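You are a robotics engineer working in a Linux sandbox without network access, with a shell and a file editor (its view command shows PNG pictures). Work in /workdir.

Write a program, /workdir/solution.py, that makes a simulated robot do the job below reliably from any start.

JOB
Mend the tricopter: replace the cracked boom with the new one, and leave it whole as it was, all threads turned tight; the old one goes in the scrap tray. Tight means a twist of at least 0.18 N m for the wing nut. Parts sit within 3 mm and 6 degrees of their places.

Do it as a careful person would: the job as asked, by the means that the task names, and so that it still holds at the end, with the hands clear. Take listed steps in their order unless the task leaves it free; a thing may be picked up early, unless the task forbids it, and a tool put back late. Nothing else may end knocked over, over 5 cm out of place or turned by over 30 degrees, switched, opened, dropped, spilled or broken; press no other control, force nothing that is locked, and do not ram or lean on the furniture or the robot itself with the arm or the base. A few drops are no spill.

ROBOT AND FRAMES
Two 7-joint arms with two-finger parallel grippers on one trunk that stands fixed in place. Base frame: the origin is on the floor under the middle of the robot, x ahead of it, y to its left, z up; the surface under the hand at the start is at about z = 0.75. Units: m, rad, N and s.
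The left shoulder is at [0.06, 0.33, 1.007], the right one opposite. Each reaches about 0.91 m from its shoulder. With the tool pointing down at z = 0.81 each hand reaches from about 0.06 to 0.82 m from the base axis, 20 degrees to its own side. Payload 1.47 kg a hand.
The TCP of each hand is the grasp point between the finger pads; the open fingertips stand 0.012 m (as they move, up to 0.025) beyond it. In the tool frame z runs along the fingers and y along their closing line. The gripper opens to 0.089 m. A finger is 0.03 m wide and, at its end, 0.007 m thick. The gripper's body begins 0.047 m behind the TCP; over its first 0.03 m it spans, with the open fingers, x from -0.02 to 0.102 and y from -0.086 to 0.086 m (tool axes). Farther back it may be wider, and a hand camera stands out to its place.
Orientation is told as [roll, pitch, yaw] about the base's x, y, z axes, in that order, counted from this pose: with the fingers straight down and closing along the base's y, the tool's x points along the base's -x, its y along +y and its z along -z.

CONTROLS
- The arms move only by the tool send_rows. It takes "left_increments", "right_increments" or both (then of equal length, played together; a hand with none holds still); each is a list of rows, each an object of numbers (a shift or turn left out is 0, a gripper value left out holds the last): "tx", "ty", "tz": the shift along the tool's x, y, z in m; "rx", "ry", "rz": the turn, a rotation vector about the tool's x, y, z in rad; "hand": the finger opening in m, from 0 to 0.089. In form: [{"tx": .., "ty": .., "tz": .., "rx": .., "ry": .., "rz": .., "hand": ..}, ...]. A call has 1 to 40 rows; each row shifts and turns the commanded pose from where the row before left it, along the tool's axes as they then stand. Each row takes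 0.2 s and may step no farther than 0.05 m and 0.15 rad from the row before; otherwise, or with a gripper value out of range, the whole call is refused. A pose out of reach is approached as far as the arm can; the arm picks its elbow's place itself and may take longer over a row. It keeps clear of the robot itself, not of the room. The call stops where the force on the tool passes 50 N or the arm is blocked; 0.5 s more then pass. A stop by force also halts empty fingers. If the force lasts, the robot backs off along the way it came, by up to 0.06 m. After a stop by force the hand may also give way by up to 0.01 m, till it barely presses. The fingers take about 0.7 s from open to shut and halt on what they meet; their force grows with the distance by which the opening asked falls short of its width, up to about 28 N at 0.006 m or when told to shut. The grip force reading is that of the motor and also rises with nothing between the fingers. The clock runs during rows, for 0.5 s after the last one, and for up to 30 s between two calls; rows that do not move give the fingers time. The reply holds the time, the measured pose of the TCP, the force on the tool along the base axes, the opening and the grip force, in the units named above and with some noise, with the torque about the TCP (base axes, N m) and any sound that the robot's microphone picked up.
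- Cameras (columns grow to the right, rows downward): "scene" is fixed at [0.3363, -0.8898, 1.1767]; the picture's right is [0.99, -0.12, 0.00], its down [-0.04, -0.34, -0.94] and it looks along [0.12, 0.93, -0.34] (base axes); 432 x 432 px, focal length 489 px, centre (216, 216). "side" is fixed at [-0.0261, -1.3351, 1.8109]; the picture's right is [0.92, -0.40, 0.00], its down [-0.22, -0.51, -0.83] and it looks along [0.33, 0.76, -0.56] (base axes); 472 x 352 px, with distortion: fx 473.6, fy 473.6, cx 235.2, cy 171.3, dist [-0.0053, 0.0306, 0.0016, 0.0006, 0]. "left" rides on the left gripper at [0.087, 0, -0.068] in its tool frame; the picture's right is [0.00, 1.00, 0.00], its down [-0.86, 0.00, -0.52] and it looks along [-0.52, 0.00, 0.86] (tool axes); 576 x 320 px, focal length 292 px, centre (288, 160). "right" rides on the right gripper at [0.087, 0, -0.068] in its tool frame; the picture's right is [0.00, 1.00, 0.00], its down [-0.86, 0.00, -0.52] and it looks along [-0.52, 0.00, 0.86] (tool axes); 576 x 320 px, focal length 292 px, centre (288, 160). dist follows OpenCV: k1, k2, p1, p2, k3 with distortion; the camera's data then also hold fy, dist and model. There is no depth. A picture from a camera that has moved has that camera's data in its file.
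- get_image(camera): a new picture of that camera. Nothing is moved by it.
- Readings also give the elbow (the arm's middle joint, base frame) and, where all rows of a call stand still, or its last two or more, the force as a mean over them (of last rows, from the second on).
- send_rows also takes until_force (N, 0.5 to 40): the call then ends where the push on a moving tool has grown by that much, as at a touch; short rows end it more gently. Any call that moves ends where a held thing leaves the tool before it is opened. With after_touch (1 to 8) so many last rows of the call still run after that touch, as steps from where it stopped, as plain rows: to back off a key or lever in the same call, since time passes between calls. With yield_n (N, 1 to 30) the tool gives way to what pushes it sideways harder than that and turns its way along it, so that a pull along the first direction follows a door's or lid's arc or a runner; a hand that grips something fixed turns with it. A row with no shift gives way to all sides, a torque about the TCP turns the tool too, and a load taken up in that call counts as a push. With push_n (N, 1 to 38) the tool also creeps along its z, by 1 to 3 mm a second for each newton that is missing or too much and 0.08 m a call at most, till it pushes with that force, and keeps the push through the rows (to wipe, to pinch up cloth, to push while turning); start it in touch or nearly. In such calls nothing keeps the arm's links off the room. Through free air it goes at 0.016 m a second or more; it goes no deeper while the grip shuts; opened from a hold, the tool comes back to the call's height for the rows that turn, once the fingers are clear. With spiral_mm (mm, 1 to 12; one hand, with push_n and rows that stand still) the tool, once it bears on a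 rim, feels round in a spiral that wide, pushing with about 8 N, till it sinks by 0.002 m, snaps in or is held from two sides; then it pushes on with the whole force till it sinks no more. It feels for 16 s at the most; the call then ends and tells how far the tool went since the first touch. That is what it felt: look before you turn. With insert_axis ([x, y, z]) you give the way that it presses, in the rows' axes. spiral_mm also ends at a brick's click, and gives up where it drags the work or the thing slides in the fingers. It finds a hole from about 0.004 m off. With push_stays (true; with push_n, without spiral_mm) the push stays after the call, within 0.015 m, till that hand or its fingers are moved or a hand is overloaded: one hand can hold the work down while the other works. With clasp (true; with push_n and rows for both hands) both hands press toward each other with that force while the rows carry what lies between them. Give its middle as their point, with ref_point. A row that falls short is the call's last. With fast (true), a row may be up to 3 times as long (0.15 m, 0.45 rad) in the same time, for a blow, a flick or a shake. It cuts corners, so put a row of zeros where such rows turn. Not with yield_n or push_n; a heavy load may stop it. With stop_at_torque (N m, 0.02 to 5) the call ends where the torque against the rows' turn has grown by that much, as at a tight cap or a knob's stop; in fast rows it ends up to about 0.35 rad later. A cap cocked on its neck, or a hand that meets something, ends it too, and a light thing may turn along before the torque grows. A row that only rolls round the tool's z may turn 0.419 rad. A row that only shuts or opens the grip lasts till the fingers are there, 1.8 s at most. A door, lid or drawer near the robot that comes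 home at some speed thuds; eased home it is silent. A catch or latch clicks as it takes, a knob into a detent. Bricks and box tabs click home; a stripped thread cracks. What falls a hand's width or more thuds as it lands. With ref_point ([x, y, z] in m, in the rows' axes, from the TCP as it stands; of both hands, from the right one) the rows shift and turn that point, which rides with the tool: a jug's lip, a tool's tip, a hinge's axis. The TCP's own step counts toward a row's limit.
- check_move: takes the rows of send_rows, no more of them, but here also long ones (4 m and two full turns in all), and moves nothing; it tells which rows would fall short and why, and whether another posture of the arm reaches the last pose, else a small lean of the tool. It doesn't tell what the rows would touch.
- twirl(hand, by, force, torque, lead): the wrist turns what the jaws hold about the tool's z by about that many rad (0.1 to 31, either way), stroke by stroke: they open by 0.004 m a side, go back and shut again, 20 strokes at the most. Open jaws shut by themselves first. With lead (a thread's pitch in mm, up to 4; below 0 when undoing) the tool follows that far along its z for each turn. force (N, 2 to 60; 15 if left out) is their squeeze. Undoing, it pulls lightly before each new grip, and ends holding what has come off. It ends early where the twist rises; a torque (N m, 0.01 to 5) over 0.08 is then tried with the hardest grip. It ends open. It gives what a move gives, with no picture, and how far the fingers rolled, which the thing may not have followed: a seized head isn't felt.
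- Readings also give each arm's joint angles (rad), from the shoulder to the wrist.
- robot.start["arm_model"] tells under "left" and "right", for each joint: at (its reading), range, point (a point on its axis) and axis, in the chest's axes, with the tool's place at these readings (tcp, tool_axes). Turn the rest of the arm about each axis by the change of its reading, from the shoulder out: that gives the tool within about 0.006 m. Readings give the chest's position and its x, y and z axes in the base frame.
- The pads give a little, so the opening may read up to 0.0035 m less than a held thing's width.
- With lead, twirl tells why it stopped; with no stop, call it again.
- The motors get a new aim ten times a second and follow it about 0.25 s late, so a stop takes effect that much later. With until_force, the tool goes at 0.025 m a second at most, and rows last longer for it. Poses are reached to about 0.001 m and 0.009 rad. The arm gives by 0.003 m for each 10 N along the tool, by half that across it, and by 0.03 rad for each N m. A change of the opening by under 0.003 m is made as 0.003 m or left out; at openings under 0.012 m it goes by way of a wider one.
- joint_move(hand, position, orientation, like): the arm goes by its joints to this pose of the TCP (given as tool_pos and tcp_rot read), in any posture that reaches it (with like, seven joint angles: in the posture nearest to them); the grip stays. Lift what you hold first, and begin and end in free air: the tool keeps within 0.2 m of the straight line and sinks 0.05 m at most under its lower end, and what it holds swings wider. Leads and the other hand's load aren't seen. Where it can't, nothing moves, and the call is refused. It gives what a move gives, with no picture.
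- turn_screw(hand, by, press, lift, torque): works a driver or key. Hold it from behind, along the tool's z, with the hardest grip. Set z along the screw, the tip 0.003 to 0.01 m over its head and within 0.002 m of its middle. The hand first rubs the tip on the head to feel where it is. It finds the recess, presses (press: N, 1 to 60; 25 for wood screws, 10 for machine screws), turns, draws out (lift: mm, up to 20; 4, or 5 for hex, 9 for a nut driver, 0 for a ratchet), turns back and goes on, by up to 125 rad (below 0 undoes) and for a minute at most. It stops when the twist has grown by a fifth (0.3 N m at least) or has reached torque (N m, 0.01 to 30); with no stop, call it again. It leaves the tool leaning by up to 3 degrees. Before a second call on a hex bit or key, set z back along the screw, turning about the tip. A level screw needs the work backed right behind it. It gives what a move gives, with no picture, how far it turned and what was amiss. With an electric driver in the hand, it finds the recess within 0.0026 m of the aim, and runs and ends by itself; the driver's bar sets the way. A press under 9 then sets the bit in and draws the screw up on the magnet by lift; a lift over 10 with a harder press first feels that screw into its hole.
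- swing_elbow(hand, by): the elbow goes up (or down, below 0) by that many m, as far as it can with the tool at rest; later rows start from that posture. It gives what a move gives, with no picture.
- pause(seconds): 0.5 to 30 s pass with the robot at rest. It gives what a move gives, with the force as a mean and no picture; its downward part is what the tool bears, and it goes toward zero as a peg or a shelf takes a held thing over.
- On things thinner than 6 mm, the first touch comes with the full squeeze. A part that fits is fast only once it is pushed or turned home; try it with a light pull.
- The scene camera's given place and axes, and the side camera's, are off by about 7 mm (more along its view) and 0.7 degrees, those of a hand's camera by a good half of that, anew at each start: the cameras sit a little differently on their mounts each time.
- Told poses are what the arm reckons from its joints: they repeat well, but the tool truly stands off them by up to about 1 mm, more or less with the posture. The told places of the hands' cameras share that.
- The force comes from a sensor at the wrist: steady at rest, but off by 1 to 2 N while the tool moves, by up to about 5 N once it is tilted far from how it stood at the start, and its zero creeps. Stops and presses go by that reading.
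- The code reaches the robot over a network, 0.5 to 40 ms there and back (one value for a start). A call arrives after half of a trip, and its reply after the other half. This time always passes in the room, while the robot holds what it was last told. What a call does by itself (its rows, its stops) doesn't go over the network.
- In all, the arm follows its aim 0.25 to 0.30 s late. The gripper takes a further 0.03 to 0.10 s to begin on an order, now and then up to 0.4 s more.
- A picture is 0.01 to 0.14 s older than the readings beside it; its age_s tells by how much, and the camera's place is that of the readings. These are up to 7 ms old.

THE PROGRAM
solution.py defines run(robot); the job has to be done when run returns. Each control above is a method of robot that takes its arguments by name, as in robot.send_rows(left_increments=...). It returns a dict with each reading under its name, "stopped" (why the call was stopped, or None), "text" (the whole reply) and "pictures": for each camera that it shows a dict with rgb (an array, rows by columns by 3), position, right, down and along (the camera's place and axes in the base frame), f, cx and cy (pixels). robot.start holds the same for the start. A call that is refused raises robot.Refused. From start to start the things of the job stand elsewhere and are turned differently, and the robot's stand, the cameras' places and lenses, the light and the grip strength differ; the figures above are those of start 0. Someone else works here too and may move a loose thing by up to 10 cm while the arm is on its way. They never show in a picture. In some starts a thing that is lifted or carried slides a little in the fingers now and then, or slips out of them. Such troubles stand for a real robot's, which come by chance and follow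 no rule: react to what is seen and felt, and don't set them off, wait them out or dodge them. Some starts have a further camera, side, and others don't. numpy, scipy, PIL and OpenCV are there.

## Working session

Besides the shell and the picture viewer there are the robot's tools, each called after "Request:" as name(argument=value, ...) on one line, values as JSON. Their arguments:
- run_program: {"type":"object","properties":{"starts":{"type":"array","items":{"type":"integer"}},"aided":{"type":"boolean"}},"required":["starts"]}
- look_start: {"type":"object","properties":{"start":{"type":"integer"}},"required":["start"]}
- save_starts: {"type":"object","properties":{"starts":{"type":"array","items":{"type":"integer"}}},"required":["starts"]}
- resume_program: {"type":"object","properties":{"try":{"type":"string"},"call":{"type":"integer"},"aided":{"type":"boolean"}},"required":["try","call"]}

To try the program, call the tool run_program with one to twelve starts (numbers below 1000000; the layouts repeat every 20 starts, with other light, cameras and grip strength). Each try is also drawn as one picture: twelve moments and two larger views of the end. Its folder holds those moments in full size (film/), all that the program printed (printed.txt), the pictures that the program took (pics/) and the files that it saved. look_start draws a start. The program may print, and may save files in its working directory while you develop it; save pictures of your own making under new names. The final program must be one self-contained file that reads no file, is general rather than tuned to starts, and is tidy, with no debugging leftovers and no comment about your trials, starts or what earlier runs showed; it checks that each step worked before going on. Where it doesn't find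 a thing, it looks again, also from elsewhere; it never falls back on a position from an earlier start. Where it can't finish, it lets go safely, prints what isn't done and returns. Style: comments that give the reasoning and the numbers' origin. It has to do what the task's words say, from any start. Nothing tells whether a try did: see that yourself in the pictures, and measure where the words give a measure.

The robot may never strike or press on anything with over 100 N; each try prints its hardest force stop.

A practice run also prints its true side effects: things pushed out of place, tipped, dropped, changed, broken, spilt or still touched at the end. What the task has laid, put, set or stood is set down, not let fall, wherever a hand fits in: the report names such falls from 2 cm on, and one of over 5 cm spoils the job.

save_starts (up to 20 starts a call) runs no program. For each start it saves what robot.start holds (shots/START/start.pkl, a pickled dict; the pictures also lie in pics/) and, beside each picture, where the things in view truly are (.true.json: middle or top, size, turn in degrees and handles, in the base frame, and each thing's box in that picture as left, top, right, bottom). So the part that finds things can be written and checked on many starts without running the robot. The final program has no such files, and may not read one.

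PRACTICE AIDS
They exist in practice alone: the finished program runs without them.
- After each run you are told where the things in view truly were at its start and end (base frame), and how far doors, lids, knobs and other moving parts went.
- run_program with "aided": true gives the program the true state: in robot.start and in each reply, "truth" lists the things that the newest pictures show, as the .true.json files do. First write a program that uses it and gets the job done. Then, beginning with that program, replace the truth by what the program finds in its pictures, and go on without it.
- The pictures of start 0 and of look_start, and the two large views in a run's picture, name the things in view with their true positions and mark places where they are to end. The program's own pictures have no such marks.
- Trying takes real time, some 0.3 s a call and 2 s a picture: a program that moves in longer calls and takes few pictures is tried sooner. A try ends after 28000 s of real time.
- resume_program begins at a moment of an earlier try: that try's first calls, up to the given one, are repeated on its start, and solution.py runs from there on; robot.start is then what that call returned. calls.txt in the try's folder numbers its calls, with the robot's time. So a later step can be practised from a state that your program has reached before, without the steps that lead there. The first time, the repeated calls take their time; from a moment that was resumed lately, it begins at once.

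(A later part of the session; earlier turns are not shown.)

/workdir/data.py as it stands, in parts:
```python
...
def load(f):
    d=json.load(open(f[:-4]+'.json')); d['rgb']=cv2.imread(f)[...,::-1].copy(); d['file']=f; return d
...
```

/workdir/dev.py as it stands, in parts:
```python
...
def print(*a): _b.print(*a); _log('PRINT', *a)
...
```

```bash
cd /workdir && cat job.py
```

```text
# ---------------------------------------------------------------- the job

Part = namedtuple('Part', 'grip width opening middle radius')
PARTS = {
    'wing nut': Part(frame((0, 0, 0.037)), 0.004, 0.03, 0.0, 0.02),
    'clamp disc': Part(frame((0, 0, 0.025)), 0.055, 0.075, 0.0, 0.03),
    'old boom': Part(frame((0.051, 0, 0.029)), 0.012, 0.036, 0.058, 0.072),
    'new boom': Part(frame((0.051, 0, 0.029)), 0.012, 0.036, 0.058, 0.072),
}
DISC_Z, NUT_Z, STUD_Z = 0.018, 0.030, 0.038
CARRY = 0.056
HOVER = 0.105
CLEAR_OF_WINGS = 0.045
PITCH = 0.001


class Job:
    def __init__(self, robot):
        self.robot = robot
        self.right, self.left = Arm(robot, 'right'), Arm(robot, 'left')
        self.z = 0.75
        self.bare = np.zeros(GRID.shape[:2], bool)
        self.where = {}
        self.seats = {0, 1, 2}
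        self.held = None
        self.give = None
        self.disc_yaw = None

    # ---- looking

    def look(self, arm):
        view = arm.look()
        self.bare |= view.plan(morph(view.table, cv2.MORPH_OPEN, 3), self.z) > 0.9
        return view

    def boom_in(self, view, name):
        prior, hub = self.where.get(name), self.where['hub']
        T = fit_boom(view, prior) if prior is not None and upright(prior) else None
        if T is not None:
            return T

        def loose(p):
            sticks = np.vstack([place(seat(hub, k), stick(0, 0.11)) for k in self.seats])
            return np.linalg.norm(sticks[:, :2] - p[:2], axis=1).min() > 0.012 and self.near_a_hand(p)
        for quality, T in find_booms(view, self.z, loose):
            if quality > 0.68 and cracked(view, T) == (name == 'old boom'):
                fitted = fit_boom(view, T) if upright(T) else None
                return T if fitted is None else fitted
        return None

    def spy(self, view, name):
        prior = self.where.get(name)
        if name == 'hub':
            T = None if prior is None else fit_hub(view, prior)
            T = find_hub(view, self.z, prior) if T is None else T
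        elif name == 'tray':
            T = find_tray(view, self.z, prior)
        elif name == 'clamp disc':
            found = find_disc(view, self.z if prior is None else prior[2, 3])
            T = found and found[0]
        elif name == 'wing nut':
            T = find_nut(view, self.z, prior)
        else:
            T = self.boom_in(view, name)
        if T is None or not self.near_a_hand(origin(T)):
            return None
        self.where[name] = T
        return T

    def near_a_hand(self, p):
        return p[0] > 0.2 and abs(p[1]) < 0.65 and min(apart(p, arm.shoulder) for arm in (self.right, self.left)) < 0.8

    def middle(self, name):
        return place(self.where[name], (PARTS[name].middle if name in PARTS else 0, 0, 0))

    def lookouts(self, arm, name):
        if name in self.where:
            p, yaw = self.middle(name), yaw_of(arm.aim)
            for turn in (0, math.pi / 2, math.pi):
                yield at(p - 0.02 * heading(yaw + turn), self.z + 0.2), yaw + turn
        for wrist in (-2.2, 0.0, 2.2):
            for bearing in (0.0, 0.6, -0.3):
                p = at(arm.shoulder + 0.47 * heading(-arm.sign * bearing), self.z + 0.27)
                yield p, arm.yaw_for(p, wrist)

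    def search(self, arm, name):
        for p, yaw in self.lookouts(arm, name):
            self.travel(arm, frame(arm.in_reach(p), yaw))
            T = self.spy(self.look(arm), name)
            if T is not None:
                return T
        raise Mishap('the %s is nowhere to be seen' % name)

    def sight(self, arm, name):
        T = self.spy(self.look(arm), name)
        return self.search(arm, name) if T is None else T

    def over_hub(self, offset):
        arm = self.right
        for _ in range(4):
            hub = self.where['hub']
            self.travel(arm, offset(hub))
            view = self.look(arm)
            T = fit_hub(view, hub)
            if T is None and self.spy(view, 'hub') is None:
                self.search(arm, 'hub')
            elif T is not None:
                self.where['hub'] = T
                return view
        raise Mishap('the hub cannot be made out')

    # ---- finding room

    def walls(self):
        _, labels = cv2.connectedComponents((~morph(self.bare, cv2.MORPH_CLOSE, 3)).astype(np.uint8))
        return depth(labels != labels[0, 0])

    def free_spot(self, arms, radius, cost, but=None):
        room = depth(morph(self.bare, cv2.MORPH_CLOSE, 3))
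        for name in self.where.keys() - {but}:
            extent = {'hub': 0.148, 'tray': 0.112}.get(name) or PARTS[name].radius
            room = np.minimum(room, distances(self.middle(name)) - extent)
        total = cost + 3 * np.clip(0.12 - self.walls(), 0, None) + 3 * np.clip(radius + 0.03 - room, 0, None)
        total[room < radius] = np.inf
        for arm in arms:
            out = distances(arm.shoulder)
            total += 3 * np.clip(out - 0.58, 0, None)
            total[(out < 0.28) | (out > 0.68)] = np.inf
        if np.isinf(total.min()):
            raise Mishap('there is no free place on the table')
        return at(GRID[np.unravel_index(total.argmin(), total.shape)], self.z)

    def travel(self, arm, goal, gap=None, exact=False):
        high = max(arm.aim[2, 3], goal[2, 3])
        if apart(origin(arm.aim), origin(goal)) > 0.02 or turn_between(arm.aim, goal) > 0.2:
            high = max(high, self.z + (HOVER if self.held is None else CARRY + PARTS[self.held].grip[2, 3]))
        if high > arm.aim[2, 3] + 0.002:
            arm.go(raised(arm.aim, min(high, self.z + HOVER + 0.02)) if arm.aim[2, 3] < self.z + HOVER else arm.aim, 0.015)
        step = 0.04 if self.held is None else 0.025
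        start, end = origin(arm.aim), origin(goal)
        if turn_between(arm.aim, goal) > 0.6 and high < self.z + 0.18:
            walls = self.walls()
            if walls[distances(start, end) < CELL].min(initial=1) < 0.1:
                detour = distances(start) + distances(end) + 9 * (walls < 0.11) + 9 * (distances(arm.shoulder) > 0.66)
                via = at(GRID[np.unravel_index(detour.argmin(), detour.shape)], high)
                arm.go(shifted(arm.aim, via - start), step)
                arm.go(shifted(goal, via - end), step)
        if goal[2, 3] < self.z + HOVER - 0.002 and goal[2, 3] < high - 0.002:
            arm.go(raised(goal, min(high, self.z + HOVER)), step, gap)
            arm.go(goal, 0.01, exact=exact, until_force=5)
        else:
            arm.go(goal, step, gap, exact)

    def withdraw(self, arm):
        p = at(arm.shoulder + 0.29 * heading(arm.sign * 0.55), self.z + 0.25)
        self.travel(arm, frame(p, arm.yaw_for(p, float(np.clip(arm.wrist, -2.2, 2.2)))))

    # ---- picking up and setting down

    def grip_pose(self, arm, name):
        T = self.where[name]
        if name == 'wing nut':
            T = frame(origin(T), arm.nearest_yaw(T, math.pi, 0.0))
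        elif name == 'clamp disc':
            T = frame(origin(T), self.disc_grip_yaw(arm, T))
        return T @ PARTS[name].grip

    def disc_grip_yaw(self, arm, T):
        if T[2, 3] > self.z + 0.01:
            return arm.nearest_yaw(self.where['hub'], math.pi / 3, 0.0)
        return arm.yaw_for(origin(T), 0.0)

    def fetch(self, arm, name):
        part = PARTS[name]
        if name not in self.where:
            self.search(arm, name)
        for _ in range(6):
            goal = self.grip_pose(arm, name)
            self.travel(arm, raised(goal, self.z + HOVER), part.opening)
            self.sight(arm, name)
            goal = self.grip_pose(arm, name)
            if apart(origin(goal), origin(arm.aim)) > 0.015 or turn_between(goal, arm.aim) > 0.2 or \
                    arm.aim[2, 3] > self.z + HOVER + 0.01:
                continue
            arm.go(shifted(goal, 0.04 * UP), 0.02, exact=True)
            touched = arm.lower(goal[2, 3], 4.0, 0.0)
            T = self.spy(self.look(arm), name)
            goal = self.grip_pose(arm, name)
            if T is None or touched or apart(origin(goal), origin(arm.pose)) > 0.006 or turn_between(goal, arm.pose) > 0.15:
                arm.go(raised(arm.aim, self.z + HOVER), 0.02)
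                continue
            if np.linalg.norm(origin(goal) - origin(arm.pose)) > 0.0008 or turn_between(goal, arm.pose) > 0.02:
                arm.aim = arm.pose
                arm.go(goal)
            arm.grip(part.width)
            self.held = name
            inside = relative(arm.pose, T)
            yaw = yaw_of(inside) if name == 'clamp disc' else yaw_of(inside) - wrap(yaw_of(inside), math.pi)
            return frame((inside[0, 3], 0, inside[2, 3]), yaw)
        raise Mishap('the %s could not be gripped' % name)

    def lift(self, arm):
        arm.go(raised(arm.aim, self.z + CARRY + PARTS[self.held].grip[2, 3]), 0.008)

    def set_down(self, arm, z):
        name = self.held
        arm.lower(z - 0.004, 3.0, 0.014)
        arm.release(PARTS[name].opening)
        self.held = None
        self.where[name] = raised(arm.pose @ np.linalg.inv(PARTS[name].grip), self.z)

    def park(self, arm, p, yaw):
        name = self.held
        self.travel(arm, frame(at(p, arm.aim[2, 3]), yaw))
        self.set_down(arm, self.z + PARTS[name].grip[2, 3])
        arm.go(raised(arm.aim, self.z + HOVER), 0.02)
        self.sight(arm, name)

    def parking(self, name):
        hub = self.where['hub']
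        cost = distances(origin(hub))
        for other in ('tray', 'new boom'):
            cost = cost + 2 * np.clip(0.13 - distances(place(hub, (0.08, 0, 0)), self.middle(other)), 0, None)
        return self.free_spot([self.right], PARTS[name].opening / 2 + 0.025, cost, name)

    # ---- the steps

    def survey(self):
        arm = self.right
        views = [View(self.robot.start['pictures'][a.side], a.mount, a.gap) for a in (arm, self.left)]
        for view in views:
            self.bare |= view.plan(morph(view.table, cv2.MORPH_OPEN, 3), self.z) > 0.9
        for a in (self.left, arm):
            a.lift_elbow()
        self.withdraw(self.left)
        self.feel_table()
        if self.spy(views[0], 'hub') is None:
            self.search(arm, 'hub')
        self.calibrate()
        for name in ('tray', 'new boom'):
            if not any(self.spy(view, name) is not None for view in (views[::-1] if name == 'tray' else views)):
                self.search(arm, name)

    def feel_table(self):
        arm = self.right
        p = self.free_spot([arm], 0.05, distances(origin(arm.pose)))
        self.travel(arm, frame(at(p, self.z + HOVER), arm.yaw_for(p, -2.2)), 0.0)
        if not arm.lower(self.z - 0.02, 4.0, 0.0):
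            raise Mishap('the table is not where it should be')
        arm.go(arm.by(0.004 * UP))
        if not arm.lower(arm.aim[2, 3] - 0.008, 3.0):
            raise Mishap('the table is not where it should be')
        self.z = arm.pose[2, 3] - fingertip(arm.gap)
        arm.go(raised(arm.aim, self.z + HOVER), 0.03, gap=CLEAR_OF_WINGS)

    def calibrate(self):
        arm, seen = self.right, []
        for wrist, height in ((-2.2, 0.15), (-2.2, 0.09), (-0.7, 0.09), (0.8, 0.09), (2.2, 0.09), (2.2, 0.15)):
            p = arm.in_reach(at(origin(self.where['hub']), self.z + height))
            arm.go(frame(p, arm.yaw_for(p, wrist)))
            view = self.look(arm)
            found = find_disc(view, self.z + DISC_Z)
            if found:
                seen.append((view, *found))
            if not found or apart(origin(found[0]), origin(self.where['hub'])) > 0.02:
                self.sight(arm, 'hub')
        seen = [s for s in seen if apart(origin(s[1]), origin(seen[-1][1])) < 0.02]
        if len(seen) < 4:
            raise Mishap('the clamp disc was not seen well enough to check the camera')
        first = seen[0][1]

        def misses(x):
            out = [x[:6] / (0.012, 0.012, 0.02, 0.025, 0.025, 0.025)]
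            for view, T, dots, uv in seen:
                view.remount(x[:6])
                sixths = yaw_of(T) - yaw_of(first) - wrap(yaw_of(T) - yaw_of(first), math.pi / 3)
                out.append((view.pixels(place(nudged(first, x[6:] + (0, 0, sixths)), dots)) - uv).ravel())
            return np.concatenate(out)
        x = solve(misses, np.zeros(9))
        if np.median(np.abs(misses(x))) > 0.8:
            raise Mishap('the views of the clamp disc do not agree')
        arm.mount = x[:6]
        disc = self.where['clamp disc'] = nudged(first, x[6:])
        self.where['hub'] = shifted(self.where['hub'], at(origin(disc) - origin(self.where['hub']), 0))
        self.disc_yaw = yaw_of(disc) - yaw_of(self.where['hub'])

    def on_stud(self, height, wrist=None, yaw=None):
        def offset(hub):
            p = origin(hub) + height * UP
            return frame(p, self.right.yaw_for(p, wrist) if yaw is None else yaw)
        return offset

    def pinch_nut(self, wrist):
        arm = self.right
        view = self.over_hub(self.on_stud(HOVER - 0.01, wrist))
        hub = self.where['hub']
        quality, nut = fit_nut(view, greyness(view), standing_nuts(origin(hub) + NUT_Z * UP))
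        if quality < 0.45 or apart(origin(nut), origin(hub)) > 0.005:
            return None
        self.over_hub(self.on_stud(HOVER - 0.01, yaw=arm.nearest_yaw(nut, math.pi, wrist)))
        base = frame(origin(self.where['hub']) + NUT_Z * UP, yaw_of(arm.aim)) @ PARTS['wing nut'].grip
        arm.go(base, 0.005, CLEAR_OF_WINGS, exact=True, until_force=5)
        self.zero = arm.rest()
        arm.grip(0.004)
        return arm.aim

    def bear(self, base, force):
        arm = self.right
        if self.give is None:
            self.give = -0.0002 * heading(arm.bearing(origin(base))) - 0.00055 * UP
        for _ in range(5):
            arm.play(arm.line(shifted(arm.aim, origin(base) + force * self.give - origin(arm.aim)), 0.005) + [{}] * 3)
            miss = arm.force - self.zero - force * UP
            self.give = self.give + miss * (0.0002, 0.0002, 0.0005) / force
            if np.abs(miss).max() < 2:
                break

    def hold_at(self, p):
        arm = self.right
        return arm.line(shifted(arm.aim, p - origin(arm.aim)), 0.007)

    def regrip(self, base, back, rise, look):
        arm = self.right
        arm.width = None
        p = origin(base) + rise * UP
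        arm.play(self.hold_at(origin(base)) + [{'hand': CLEAR_OF_WINGS}] + self.hold_at(p) + arm.spin(back))
        hub = fit_hub(arm.look(), self.where['hub']) if look else None
        if hub is not None:
            self.where['hub'] = hub
            p = at(origin(hub), p[2])
        if hub is not None or np.linalg.norm(origin(arm.pose) - p) > 0.0015:
            arm.aim = arm.pose
            arm.go(frame(p, yaw_of(arm.pose)))
        arm.grip(0.004)
        return arm.aim

    def nut_holds(self, base, lift=0.003):
        arm = self.right
        arm.play(self.hold_at(origin(base)) + arm.line(arm.by(lift * UP), 0.001) + [{}] * 4)
        return arm.force[2] - self.zero[2] < -1.3

    def unscrew(self):
        arm = self.right
        base = self.pinch_nut(1.2)
        if base is None:
            return False
        self.bear(base, 15)
        turn = arm.wrist + math.pi / 2
        for stroke in range(24):
            press = 15 if stroke < 9 else 6
            rows = self.hold_at(origin(base) + press * self.give)
            if stroke == 0:
                rows += arm.spin(0.5, 0.1)
            if arm.play(rows + arm.spin(turn - 0.5 * (stroke == 0))):
                raise Mishap('the wing nut does not turn')
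            if stroke >= 9 and not self.nut_holds(base) and not self.nut_holds(base, 0.007):
                self.strokes = stroke + 1
                return True
            base = self.regrip(base, -math.pi, PITCH * turn / (2 * math.pi) * (stroke < 13), stroke % 3 == 0)
            turn = math.pi
        raise Mishap('the wing nut does not come off')

    def take_nut_off(self):
        arm = self.right
        if self.unscrew():
            self.held = 'wing nut'
            self.lift(arm)
            p = self.parking('wing nut')
            self.park(arm, p, arm.yaw_for(p, 0.0))
        else:
            self.sight(arm, 'wing nut')

    def take_disc_off(self):
        arm = self.right
        view = self.over_hub(self.on_stud(HOVER, 0.0))
        found = find_disc(view, self.z + DISC_Z)
        if found and apart(origin(found[0]), origin(self.where['hub'])) < 0.005:
            self.where['clamp disc'] = found[0]
            self.fetch(arm, 'clamp disc')
            self.lift(arm)
            p = self.parking('clamp disc')
            self.park(arm, p, arm.yaw_for(p, 0.0))
        else:
            self.where['clamp disc'] = raised(self.where['clamp disc'], self.z)
            self.sight(arm, 'clamp disc')

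    def tray_goal(self, arm):
        tray = self.where['tray']
        spots = place(tray, box((-0.012, 0, 0.012), (-0.01, 0, 0.01), (0,)))
        reach = arm.reach(self.z + CARRY + 0.03) - 0.008
        p = min(spots, key=lambda p: apart(p, origin(tray)) + 9 * max(0, apart(p, arm.shoulder) + 0.007 - reach))
        yaw = arm.nearest_yaw(tray, math.pi, 0.0)
        p = p - 0.007 * heading(yaw)
        return frame(at(p, self.z + CARRY + 0.029), yaw) if apart(p, arm.shoulder) < reach else None

    def in_tray(self, view):
        tray = self.where['tray']
        inside = np.vstack([np.linspace((-0.09, y, 0.02), (0.09, y, 0.02), 90) for y in np.arange(-0.044, 0.045, 0.002)])
        return view.share(view.wood, place(tray, inside)) > 0.012

    def scrap_old_boom(self):
        name = 'old boom'
        self.where.setdefault(name, seat(self.where['hub']))
        self.seats.discard(0)
        arm = self.right
        on_hub = apart(origin(self.where[name]), origin(self.where['hub'])) < 0.03
        if self.tray_goal(arm) is None and not on_hub and apart(self.middle(name), self.left.shoulder) < 0.66:
            arm = self.left
        self.withdraw(self.left if arm is self.right else self.right)
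        self.fetch(arm, name)
        self.lift(arm)
        if self.tray_goal(arm) is None and arm is self.right:
            cost = distances(origin(arm.aim)) + distances(origin(self.where['tray']))
            p = self.free_spot([self.right, self.left], 0.085, cost, name)
            yaw = min(np.arange(0, 6.28, 0.1), key=lambda yaw: max(abs(a.wrist_at(p, yaw)) for a in (self.right, self.left)))
            self.park(arm, p, yaw)
            return self.scrap_old_boom()
        for _ in range(4):
            goal = self.tray_goal(arm)
            if goal is None:
                raise Mishap('the tray is out of reach')
            self.travel(arm, goal)
            self.sight(arm, 'tray')
            goal = self.tray_goal(arm)
            if goal is not None and apart(origin(goal), origin(arm.aim)) < 0.015 and turn_between(goal, arm.aim) < 0.15:
                break
        self.travel(arm, goal)
        self.set_down(arm, self.z + 0.004 + 0.029)
        arm.go(raised(arm.aim, self.z + HOVER + 0.02), 0.02)
        view = self.look(arm)
        if self.spy(view, 'tray') is None or not self.in_tray(view):
            raise Mishap('the old boom is not in the tray')
        del self.where[name]
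        self.withdraw(self.left)

    def rivet_miss(self):
        arm, rays = self.right, []
        for out in (0.07, 0.015):
            view = self.over_hub(lambda hub: hub @ frame((out, 0, HOVER - 0.01)))
            T = seat(self.where['hub'])
            uv = find_rivet(view, T, 0.011)
            if uv is None:
                return None
            rays.append((view.eye - place(T, RIVET), view.onto(uv, self.z) - view.eye))
        across = [np.eye(3) - np.outer(d, d) / (d @ d) for _, d in rays]
        return np.linalg.solve(sum(across), sum(a @ eye for a, (eye, _) in zip(across, rays)))

    def fit_new_boom(self):
        arm, name = self.right, 'new boom'
        to_hand = np.linalg.inv(self.fetch(arm, name))
        self.lift(arm)
        self.over_hub(lambda hub: seat(hub) @ frame((-0.012, 0, CARRY)) @ to_hand)
        goal = seat(self.where['hub']) @ to_hand
        arm.go(shifted(goal, CARRY * UP))
        arm.go(shifted(goal, 0.02 * UP), 0.006, exact=True, until_force=5)
        for _ in range(4):
            arm.lower(goal[2, 3] - 0.005, 6.0, 0.02)
            grip = arm.pose
            arm.release(PARTS[name].opening)
            self.held = None
            self.where[name] = seat(self.where['hub'])
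            miss = self.rivet_miss()
            if miss is None:
                break
            if miss[2] < 0.0028 and math.hypot(*miss[:2]) < 0.0022:
                del self.where[name]
                self.seats.add(0)
                return
            self.travel(arm, grip, exact=True)
            arm.grip(PARTS[name].width)
            self.held = name
            arm.go(arm.by(0.005 * UP), 0.002)
            arm.go(shifted(raised(grip, arm.aim[2, 3]), -at(miss, 0)), exact=True)
        raise Mishap('the new boom is not in its seat')

    def put_disc_back(self):
        arm, name = self.right, 'clamp disc'
        inside = self.fetch(arm, name)
        self.lift(arm)

        def over_stud(height):
            def offset(hub):
                wanted = frame(origin(hub), yaw_of(hub) + self.disc_yaw - yaw_of(inside))
                yaw = arm.nearest_yaw(wanted, math.pi / 3, 0.0) + yaw_of(inside)
                return frame(origin(hub) + height * UP, yaw) @ np.linalg.inv(inside)
            return offset
        self.over_hub(over_stud(CARRY))
        goal = over_stud(DISC_Z)(self.where['hub'])
        for hop in np.vstack([np.zeros(3), ring(0.001, 0, 6), ring(0.002, 0, 12)]):
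            arm.go(shifted(goal, hop + (STUD_Z - DISC_Z + 0.005) * UP), 0.005, exact=True)
            arm.lower(goal[2, 3] - 0.004, 3.0, 0.03)
            if arm.pose[2, 3] < goal[2, 3] + 0.005:
                break
            arm.go(arm.by(0.005 * UP))
        else:
            raise Mishap('the clamp disc does not go over the stud')
        arm.release(PARTS[name].opening)
        self.held = None
        self.where[name] = raised(self.where['hub'], self.z + DISC_Z)
        view = self.over_hub(lambda hub: raised(arm.aim, self.z + HOVER))
        if self.spy(view, name) is None or apart(self.middle(name), self.middle('hub')) > 0.002:
            raise Mishap('the clamp disc does not lie flat on the booms')

    def start_nut(self):
        arm, name = self.right, 'wing nut'
        inside = self.fetch(arm, name)
        self.lift(arm)
        self.over_hub(self.on_stud(CARRY + 0.037, -math.pi / 2))
        yaw = yaw_of(arm.aim)
        top = frame(origin(self.where['hub']) + STUD_Z * UP, yaw) @ frame(-origin(inside))
        for hop in np.vstack([np.zeros(3), ring(0.001, 0, 6)]):
            arm.go(shifted(top, hop + 0.006 * UP), 0.005, exact=True)
            self.zero = arm.rest()
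            if not arm.lower(top[2, 3] - 0.008, 3.0, 0.02):
                break
            base = frame(origin(arm.pose), yaw)
            arm.play(self.hold_at(origin(base) + 4 * self.give) + arm.spin(-math.pi, 0.3))
            if self.nut_holds(base):
                self.held = None
                del self.where[name]
                return base
            arm.go(arm.by(0.005 * UP))
            arm.play(arm.spin(math.pi))
        raise Mishap('the wing nut does not take the thread')

    def screw_nut_on(self):
        arm = self.right
        if 'wing nut' in self.where:
            base = self.regrip(self.start_nut(), math.pi, -PITCH / 2, True)
        else:
            base = self.pinch_nut(-math.pi / 2)
            if base is None:
                raise Mishap('the wing nut is not on the stud')
        lowest = self.z + NUT_Z + 0.037
        for stroke in range(24):
            near = stroke >= self.strokes - 4
            if near:
                self.bear(base, 20)
            else:
                arm.play(self.hold_at(origin(base) + 12 * self.give))
            end = yaw_of(base) - math.pi
            while True:
                left = (yaw_of(arm.aim) - end + 0.5) % (2 * math.pi) - 0.5
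                if left < 0.05:
                    break
                if not arm.play(arm.spin(-left, 0.13 if near else 0.4), stop_at_torque=0.13 if near else 0.2):
                    break
                if self.tighten(base):
                    return
            rise = -PITCH / 2 if base[2, 3] > lowest + 0.0003 else 0
            base = self.regrip(base, math.pi, rise, stroke % 3 == 2)
        raise Mishap('the wing nut does not come tight')

    def tighten(self, base):
        arm = self.right
        self.bear(base, 22)
        for _ in range(14):
            if arm.twist < 0.06:
                return False
            if arm.twist > 0.3:
                arm.play(arm.spin(0.02) + self.hold_at(origin(base)))
                arm.release(CLEAR_OF_WINGS)
                return True
            arm.play(arm.spin(-0.06) + [{}] * 2)
        raise Mishap('the twist does not rise')

    def inspect(self):
        self.over_hub(self.on_stud(HOVER + 0.03, 0.0))

    def recover(self):
        for arm in (self.right, self.left):
            arm.read(self.robot.pause(seconds=0.5))
            arm.aim = arm.pose
            if arm.width is not None and self.held is not None:
                name = self.held
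                self.lift(arm)
                p = self.free_spot([arm], PARTS[name].radius + 0.02, distances(origin(arm.aim)), name)
                self.park(arm, p, yaw_of(arm.aim))
            elif arm.pose[2, 3] < self.z + HOVER + 0.03:
                if self.held is not None:
                    self.where[self.held] = raised(arm.pose @ np.linalg.inv(PARTS[self.held].grip), self.z)
                    self.held = None
                arm.release(max(arm.gap + 0.012, 0.03))
                arm.go(raised(arm.aim, self.z + HOVER + 0.03), 0.02)

    def persist(self, step):
        for _ in range(5):
            try:
                step()
                return True
            except (Mishap, self.robot.Refused) as mishap:
                print('Trying again:', mishap)
            try:
                self.recover()
            except (Mishap, self.robot.Refused) as mishap:
                print('While clearing the hands:', mishap)
        return False


def distances(a, b=None):
    offset = GRID - at(a, 0)
    if b is not None:
        way = at(b - a, 0)
        offset = offset - np.clip(offset @ way / max(way @ way, 1e-9), 0, 1)[..., None] * way
    return np.linalg.norm(offset, axis=2)


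def run(robot):
    job = Job(robot)
    steps = [('find the parts', job.survey),
             ('take the wing nut off', job.take_nut_off),
             ('take the clamp disc off', job.take_disc_off),
             ('lay the cracked boom in the scrap tray', job.scrap_old_boom),
             ('fit the new boom', job.fit_new_boom),
             ('put the clamp disc back', job.put_disc_back),
             ('screw the wing nut tight', job.screw_nut_on),
             ('check the tricopter', job.inspect)]
    for i, (_, step) in enumerate(steps):
        if not job.persist(step):
            print('Not done: ' + '; '.join(what for what, _ in steps[i:]))
            break
    else:
        print('The tricopter is mended.')
    for arm in (job.left, job.right):
        job.persist(lambda: job.withdraw(arm))
```

```bash
cd /workdir && python3 lay.py 2>&1 | head -40; ls runs; cat data.py; cat mont.py
```

```text
 0 H[ 0.44  -0.042] phi-140 sp[ 0.51  -0.319] d-az=37 dH=0.29 | crL=0.53 trR=0.73 trL=0.59 trH=0.26 lf[0.85  0.128] dH=0.43 dS=0.44 dT=0.22
 1 H[ 0.679 -0.203] phi-129 sp[ 0.685 -0.387] d-az=-156 dH=0.18 | crL=0.82 trR=0.78 trL=0.65 trH=0.35
 2 H[ 0.504 -0.074] phi-137 sp[ 0.585 -0.264] d-az=128 dH=0.21 | crL=0.60 trR=0.75 trL=0.57 trH=0.28
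 3 H[ 0.539 -0.161] phi-132 sp[ 0.641 -0.018] d-az=126 dH=0.18 | crL=0.70 trR=0.88 trL=0.68 trH=0.45
 4 H[ 0.561 -0.156] phi-174 sp[ 0.673 -0.412] d-az=121 dH=0.28 | crL=0.65 trR=0.65 trL=0.51 trH=0.28
 5 H[ 0.457 -0.039] phi-120 sp[ 0.591 -0.405] d-az=-131 dH=0.39 | crL=0.57 trR=0.74 trL=0.58 trH=0.26
 6 H[ 0.58  -0.247] phi-172 sp[ 0.695 -0.467] d-az=140 dH=0.25 | crL=0.74 trR=0.59 trL=0.50 trH=0.34 lf[ 0.903 -0.104] dH=0.31 dS=0.24 dT=0.43
 7 H[0.669 0.03 ] phi-90 sp[ 0.638 -0.307] d-az=-142 dH=0.34 | crL=0.72 trR=0.91 trL=0.68 trH=0.26
 8 H[ 0.579 -0.073] phi-93 sp[ 0.555 -0.423] d-az=16 dH=0.35 | crL=0.71 trR=0.75 trL=0.62 trH=0.22
 9 H[0.465 0.   ] phi-63 sp[ 0.699 -0.203] d-az=-16 dH=0.31 | crL=0.60 trR=0.85 trL=0.61 trH=0.33
10 H[ 0.643 -0.208] phi-149 sp[ 0.597 -0.444] d-az=146 dH=0.24 | crL=0.77 trR=0.70 trL=0.63 trH=0.28
11 H[ 0.705 -0.089] phi-78 sp[ 0.521 -0.454] d-az=4 dH=0.41 | crL=0.83 trR=0.79 trL=0.62 trH=0.27
12 H[ 0.592 -0.067] phi-58 sp[ 0.379 -0.285] d-az=-29 dH=0.30 | crL=0.74 trR=0.64 trL=0.42 trH=0.28
13 H[ 0.427 -0.091] phi-140 sp[ 0.664 -0.027] d-az=130 dH=0.25 | crL=0.56 trR=0.78 trL=0.59 trH=0.36
14 H[ 0.601 -0.187] phi-152 sp[ 0.601 -0.395] d-az=-7 dH=0.21 | crL=0.73 trR=0.77 trL=0.60 trH=0.37
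15 H[ 0.502 -0.115] phi-59 sp[ 0.681 -0.014] d-az=4 dH=0.21 | crL=0.70 trR=0.66 trL=0.44 trH=0.29
16 H[ 0.564 -0.024] phi-150 sp[ 0.399 -0.321] d-az=-22 dH=0.34 | crL=0.59 trR=0.78 trL=0.50 trH=0.29
17 H[ 0.508 -0.081] phi-95 sp[ 0.662 -0.209] d-az=34 dH=0.20 | crL=0.66 trR=0.71 trL=0.55 trH=0.25
18 H[0.593 0.049] phi162 sp[ 0.541 -0.334] d-az=-152 dH=0.39 | crL=0.52 trR=0.85 trL=0.55 trH=0.27
19 H[ 0.5   -0.203] phi-129 sp[ 0.65  -0.357] d-az=-32 dH=0.21 | crL=0.71 trR=0.68 trL=0.70 trH=0.25
[] {'wing nut', 'boom', 'cracked boom', 'tri scrap', 'scrap tray', 'clamp disc', 'leaflet', 'tricopter hub', 'receiver card'}
002_start0
003_start0
004_start0
005_start0
006_start0
007_start0
008_start0
009_start0
010_start0
011_start0
012_start0
012_start3
013_start1
014_start1
015_start11
015_start13
015_start2
015_start7
016_start11
016_start2
017_start0
018_start0
018_start2
import json,glob,os,numpy as np,cv2,pickle
def load(f):
    d=json.load(open(f[:-4]+'.json')); d['rgb']=cv2.imread(f)[...,::-1].copy(); d['file']=f; return d
def run_pics(run):
    rec=json.load(open(f'runs/{run}/rec.json')); fs=[f for f in sorted(glob.glob(f'runs/{run}/pics/*_right.png')+glob.glob(f'runs/{run}/pics/*_left.png')) if '/000_' not in f]
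    out=[]
    for r,f in zip(rec,fs):
        p=load(f); p.update(rec=r); out.append(p)
    return out
def tile(ims,n,f='v/m.png'):
    h=max(i.shape[0] for i in ims); w=max(i.shape[1] for i in ims)
    ims=[cv2.copyMakeBorder(i if i.ndim==3 else cv2.cvtColor(i,cv2.COLOR_GRAY2RGB),0,h-i.shape[0]+2,0,w-i.shape[1]+2,0) for i in ims]
    while len(ims)%n: ims.append(np.zeros_like(ims[0]))
    cv2.imwrite(f,np.vstack([np.hstack(ims[i:i+n]) for i in range(0,len(ims),n)])[...,::-1])
import sys
from PIL import Image, ImageDraw
import os
# usage: mont.py out ncols scale [rot] files...
out=sys.argv[1]; nc=int(sys.argv[2]); sc=float(sys.argv[3]); fs=sys.argv[4:]
rot=False
if fs[0]=='rot': rot=True; fs=fs[1:]
ims=[Image.open(f).convert('RGB') for f in fs]
if rot: ims=[i.rotate(180) for i in ims]
ims=[i.resize((int(i.width*sc),int(i.height*sc)),Image.LANCZOS) for i in ims]
w=max(i.width for i in ims); h=max(i.height for i in ims)
im=Image.new('RGB',(w*nc,h*((len(ims)+nc-1)//nc)))
for k,i in enumerate(ims):
    ImageDraw.Draw(i).text((3,3),os.path.basename(fs[k]),fill=(255,255,0))
    im.paste(i,((k%nc)*w,(k//nc)*h))
im.save(out)
```

View /workdir/start0/pics/000_scene.png

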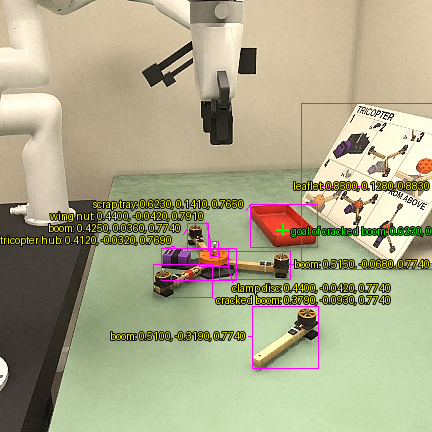

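View /workdir/v/m.png

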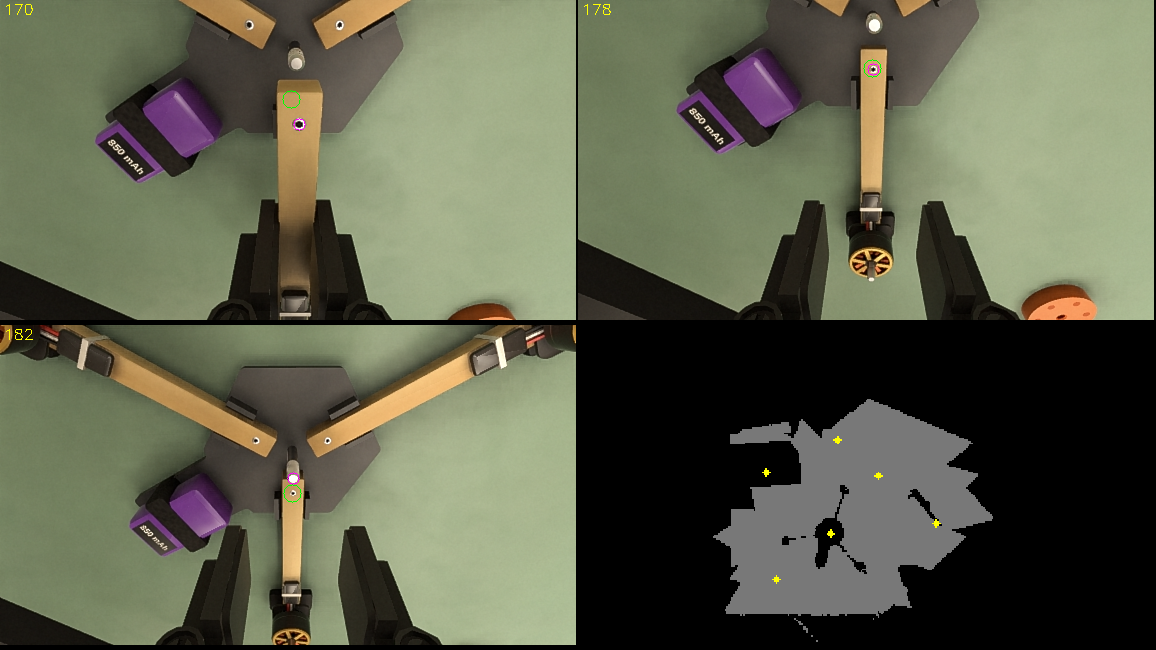

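```bash
cd /workdir && grep -l -i blocked runs/01[78]*/log.txt; grep -i -B2 -A6 blocked runs/01[78]*/log.txt | cut -c1-220 | head -30; python3 - <<'E'
import re,math,numpy as np
for run in ('018_start0','018_start2'):
  for s,sg in (('r',-1),('l',1)):
    d=[]
    for l in open(f'runs/{run}/log.txt'):
        m=re.match(r'\s*\d+\s+\d+ '+s+r' \S* ?\d+ p \[(.*?)\] y (\S+) q7 (\S+)',l)
        if m:
            p=[float(x) for x in m[1].split(',')]; y=float(m[2]); q=float(m[3])
            b=math.atan2(p[1]-sg*0.33,p[0]-0.06); w=(sg*(y-b)-math.pi+math.pi)%(2*math.pi)-math.pi
            d.append((round(math.hypot(p[1]-sg*0.33,p[0]-0.06),1),(q-w+math.pi)%(2*math.pi)-math.pi))
    d=np.array(d)
    for r in sorted(set(d[:,0])): x=d[d[:,0]==r,1]; print(run,s,r,len(x),np.percentile(x,[0,50,100]).round(2))
E
```

```text
runs/018_start2/log.txt
runs/018_start2/log.txt-  3     4 l survey>withdraw 11 p [0.3584, 0.2039, 1.0587] y 0.352 q7 -2.178 F [0.1, -0.1, 0.3] T 0.0 g 0.0888 STOP stopped in row 5 (left hand): the arm wa
runs/018_start2/log.txt:  3     4 PRINT Trying again: the hand was stopped: stopped in row 5 (left hand): the arm was blocked; the commanded pose is now the measured one
runs/018_start2/log.txt-  8    10 l survey>withdraw 9 p [0.3077, 0.4803, 1.0005] y 1.489 q7 -1.861 F [-0.1, -0.2, 0.5] T 0.0 g 0.0888 
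runs/018_start2/log.txt- 10    13 r survey>feel_table 6 p [0.449, -0.25, 0.8547] y -0.736 q7 -2.185 F [0.1, 0.1, 0.5] T -0.01 g 0.0 
runs/018_start2/log.txt- 12    18 r survey>feel_table 26 p [0.4494, -0.2499, 0.7744] y -0.735 q7 -2.248 F [0.2, 0.0, 0.2] T 0.0 g 0.0 STOP stopped in row 18 (right hand): the forc
runs/018_start2/log.txt- 13    19 r survey>feel_table 1 p [0.4493, -0.25, 0.7773] y -0.736 q7 -2.243 F [0.1, 0.0, -0.2] T -0.01 g 0.0 
runs/018_start2/log.txt- 14    21 r survey>feel_table 9 p [0.4495, -0.2497, 0.7743] y -0.735 q7 -2.246 F [0.0, 0.1, 0.1] T 0.0 g 0.0 STOP stopped in row 7 (right hand): the force
runs/018_start2/log.txt- 15    22 r survey>feel_table 3 p [0.4491, -0.2501, 0.855] y -0.736 q7 -2.189 F [0.4, 0.2, 0.1] T 0.0 g 0.0447 
018_start0 r 0.3 1 [0.24 0.24 0.24]
018_start0 r 0.4 12 [-0.08 -0.01  0.  ]
018_start0 r 0.5 71 [-0.2  -0.06  0.07]
018_start0 r 0.6 4 [-0.09 -0.08 -0.07]
018_start0 r 0.7 49 [-0.04 -0.02 -0.  ]
018_start0 l 0.3 7 [0.09 0.12 0.48]
018_start2 r 0.3 2 [0.13 0.21 0.28]
018_start2 r 0.4 68 [-0.04  0.03  0.1 ]
018_start2 r 0.5 556 [-0.24  0.06  0.15]
018_start2 r 0.6 5 [0.08 0.09 0.1 ]
018_start2 l 0.3 5 [-0.01  0.13  0.34]
018_start2 l 0.4 7 [-0.13 -0.03  0.15]
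018_start2 l 0.6 6 [0.14 0.17 0.38]
```

```bash
cd /workdir && head -12 runs/018_start2/calls.txt | cut -c1-250; ls runs/018_start2 runs/018_start2/film; python3 - <<'E'
import pickle,numpy as np
for i in range(20):
    S=pickle.load(open(f'shots/{i}/start.pkl','rb'))
    print(i,S['left_tool_pos'],S['left_elbow'],S['left_joint angles'],S['right_tool_pos'],S['chest position'])
print(S['arm_model']['left']['range'])
E
```

```text
1 0.9 s swing_elbow
2 2.2 s swing_elbow
3 3.6 s send_rows
4 4.6 s pause
5 5.6 s pause
6 6.8 s swing_elbow
7 7.9 s swing_elbow
8 10.3 s send_rows
9 11.5 s swing_elbow
10 13.4 s send_rows
11 14.3 s swing_elbow
12 18.4 s send_rows
runs/018_start2:
calls.txt
film
film.png
log.txt
pics
printed.txt
rec.json
solution.py

runs/018_start2/film:
00_0s.png
01_36s.png
02_89s.png
03_135s.png
04_196s.png
05_278s.png
06_430s.png
07_602s.png
08_743s.png
09_869s.png
10_1072s.png
11_1205s.png
0 [0.4638, 0.2032, 1.0109] [0.0881, 0.4021, 1.295] [1.358, -0.326, -0.937, 2.1, -0.276, 1.25, -2.608] [0.4303, -0.1707, 1.0448] [0.0, 0.0001, 1.0072]
1 [0.3857, 0.069, 1.0874] [0.054, 0.3361, 1.3052] [0.698, -0.206, -0.019, 1.915, -0.003, 1.433, -2.463] [0.4314, -0.3484, 1.0593] [0.0001, 0.0001, 1.0071]
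2 [0.3733, 0.1179, 1.0777] [0.0479, 0.3921, 1.2981] [1.061, -0.37, -0.38, 2.063, -0.136, 1.426, -2.417] [0.4035, -0.2256, 1.0776] [0.0002, -0.0, 1.007]
3 [0.4481, 0.1149, 1.0548] [0.074, 0.3211, 1.3039] [0.475, -0.12, 0.03, 1.922, 0.003, 1.34, -2.639] [0.4302, -0.236, 1.0889] [-0.0001, 0.0001, 1.0072]
4 [0.3806, 0.0928, 1.0712] [0.048, 0.3608, 1.3029] [0.873, -0.278, -0.202, 2.023, -0.058, 1.391, -2.454] [0.4555, -0.3273, 1.0285] [0.0, -0.0, 1.0069]
5 [0.4246, 0.1843, 1.0526] [0.038, 0.365, 1.3019] [0.681, -0.305, -0.258, 2.096, -0.079, 1.344, -2.69] [0.4118, -0.2117, 1.0312] [-0.0001, -0.0, 1.0071]
6 [0.5303, 0.0109, 1.0324] [0.1951, 0.2739, 1.2671] [0.237, 0.346, 0.45, 1.443, -0.152, 1.388, -2.45] [0.4327, -0.4727, 1.0013] [-0.0002, 0.0001, 1.0069]
7 [0.4887, 0.2613, 0.9981] [0.0749, 0.3449, 1.3039] [0.588, -0.148, -0.407, 2.1, -0.063, 1.18, -2.932] [0.3817, -0.0895, 1.0766] [0.0, 0.0001, 1.0069]
8 [0.4479, 0.1171, 0.9916] [0.078, 0.3192, 1.304] [0.466, -0.106, 0.035, 2.087, 0.003, 1.159, -2.642] [0.4188, -0.1967, 1.0492] [-0.0001, -0.0, 1.007]
9 [0.4173, 0.2005, 1.0412] [0.0869, 0.469, 1.2691] [1.471, -0.592, -0.873, 2.14, -0.449, 1.428, -2.377] [0.4493, -0.1109, 1.0158] [-0.0001, -0.0, 1.0071]
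10 [0.4528, 0.0937, 1.0008] [0.0901, 0.3109, 1.3021] [0.483, -0.056, 0.058, 2.007, 0.003, 1.194, -2.604] [0.4749, -0.3422, 1.047] [-0.0, 0.0001, 1.0069]
11 [0.4512, 0.1024, 1.0211] [0.0831, 0.315, 1.3031] [0.478, -0.086, 0.045, 1.979, 0.003, 1.248, -2.62] [0.4855, -0.2389, 1.0062] [-0.0, -0.0001, 1.007]
12 [0.4892, 0.2139, 0.9932] [0.141, 0.4599, 1.262] [1.794, -0.565, -1.286, 2.044, -0.56, 1.316, -2.431] [0.4223, -0.1894, 1.0357] [0.0001, 0.0001, 1.0069]
13 [0.4301, 0.171, 1.006] [0.049, 0.3548, 1.3031] [0.681, -0.255, -0.25, 2.185, -0.068, 1.206, -2.677] [0.3833, -0.2592, 1.098] [-0.0002, -0.0001, 1.007]
14 [0.4471, 0.1207, 1.0384] [0.076, 0.331, 1.3042] [0.716, -0.134, -0.204, 1.979, -0.03, 1.295, -2.621] [0.3822, -0.2613, 1.0883] [-0.0, -0.0001, 1.0069]
15 [0.38, 0.0958, 1.0841] [0.038, 0.3501, 1.3031] [0.674, -0.278, -0.035, 1.991, -0.01, 1.426, -2.501] [0.4089, -0.2158, 1.0401] [-0.0001, -0.0001, 1.007]
16 [0.5476, 0.3056, 0.9937] [0.17, 0.5031, 1.2219] [1.88, -0.77, -1.431, 1.857, -0.764, 1.459, -2.532] [0.4279, -0.1766, 1.0418] [0.0, -0.0001, 1.007]
17 [0.4482, 0.1201, 1.0101] [0.078, 0.3282, 1.304] [0.71, -0.124, -0.204, 2.049, -0.026, 1.211, -2.62] [0.4019, -0.2298, 1.0528] [0.0001, 0.0001, 1.007]
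18 [0.392, 0.2463, 1.0593] [0.034, 0.4741, 1.2659] [1.166, -0.644, -0.674, 2.201, -0.384, 1.48, -2.506] [0.3825, -0.0832, 1.0846] [-0.0001, -0.0001, 1.007]
19 [0.4585, 0.0607, 0.9883] [0.11, 0.2968, 1.2991] [0.503, 0.026, 0.093, 1.95, -0.003, 1.168, -2.546] [0.3891, -0.3867, 1.0665] [0.0002, -0.0001, 1.007]
[[-3.05433, 3.05433], [-2.02458, 2.05949], [-3.05433, 3.05433], [-0.05236, 3.15905], [-3.05433, 3.05433], [-1.65806, 3.10669], [-3.05433, 3.05433]]
```

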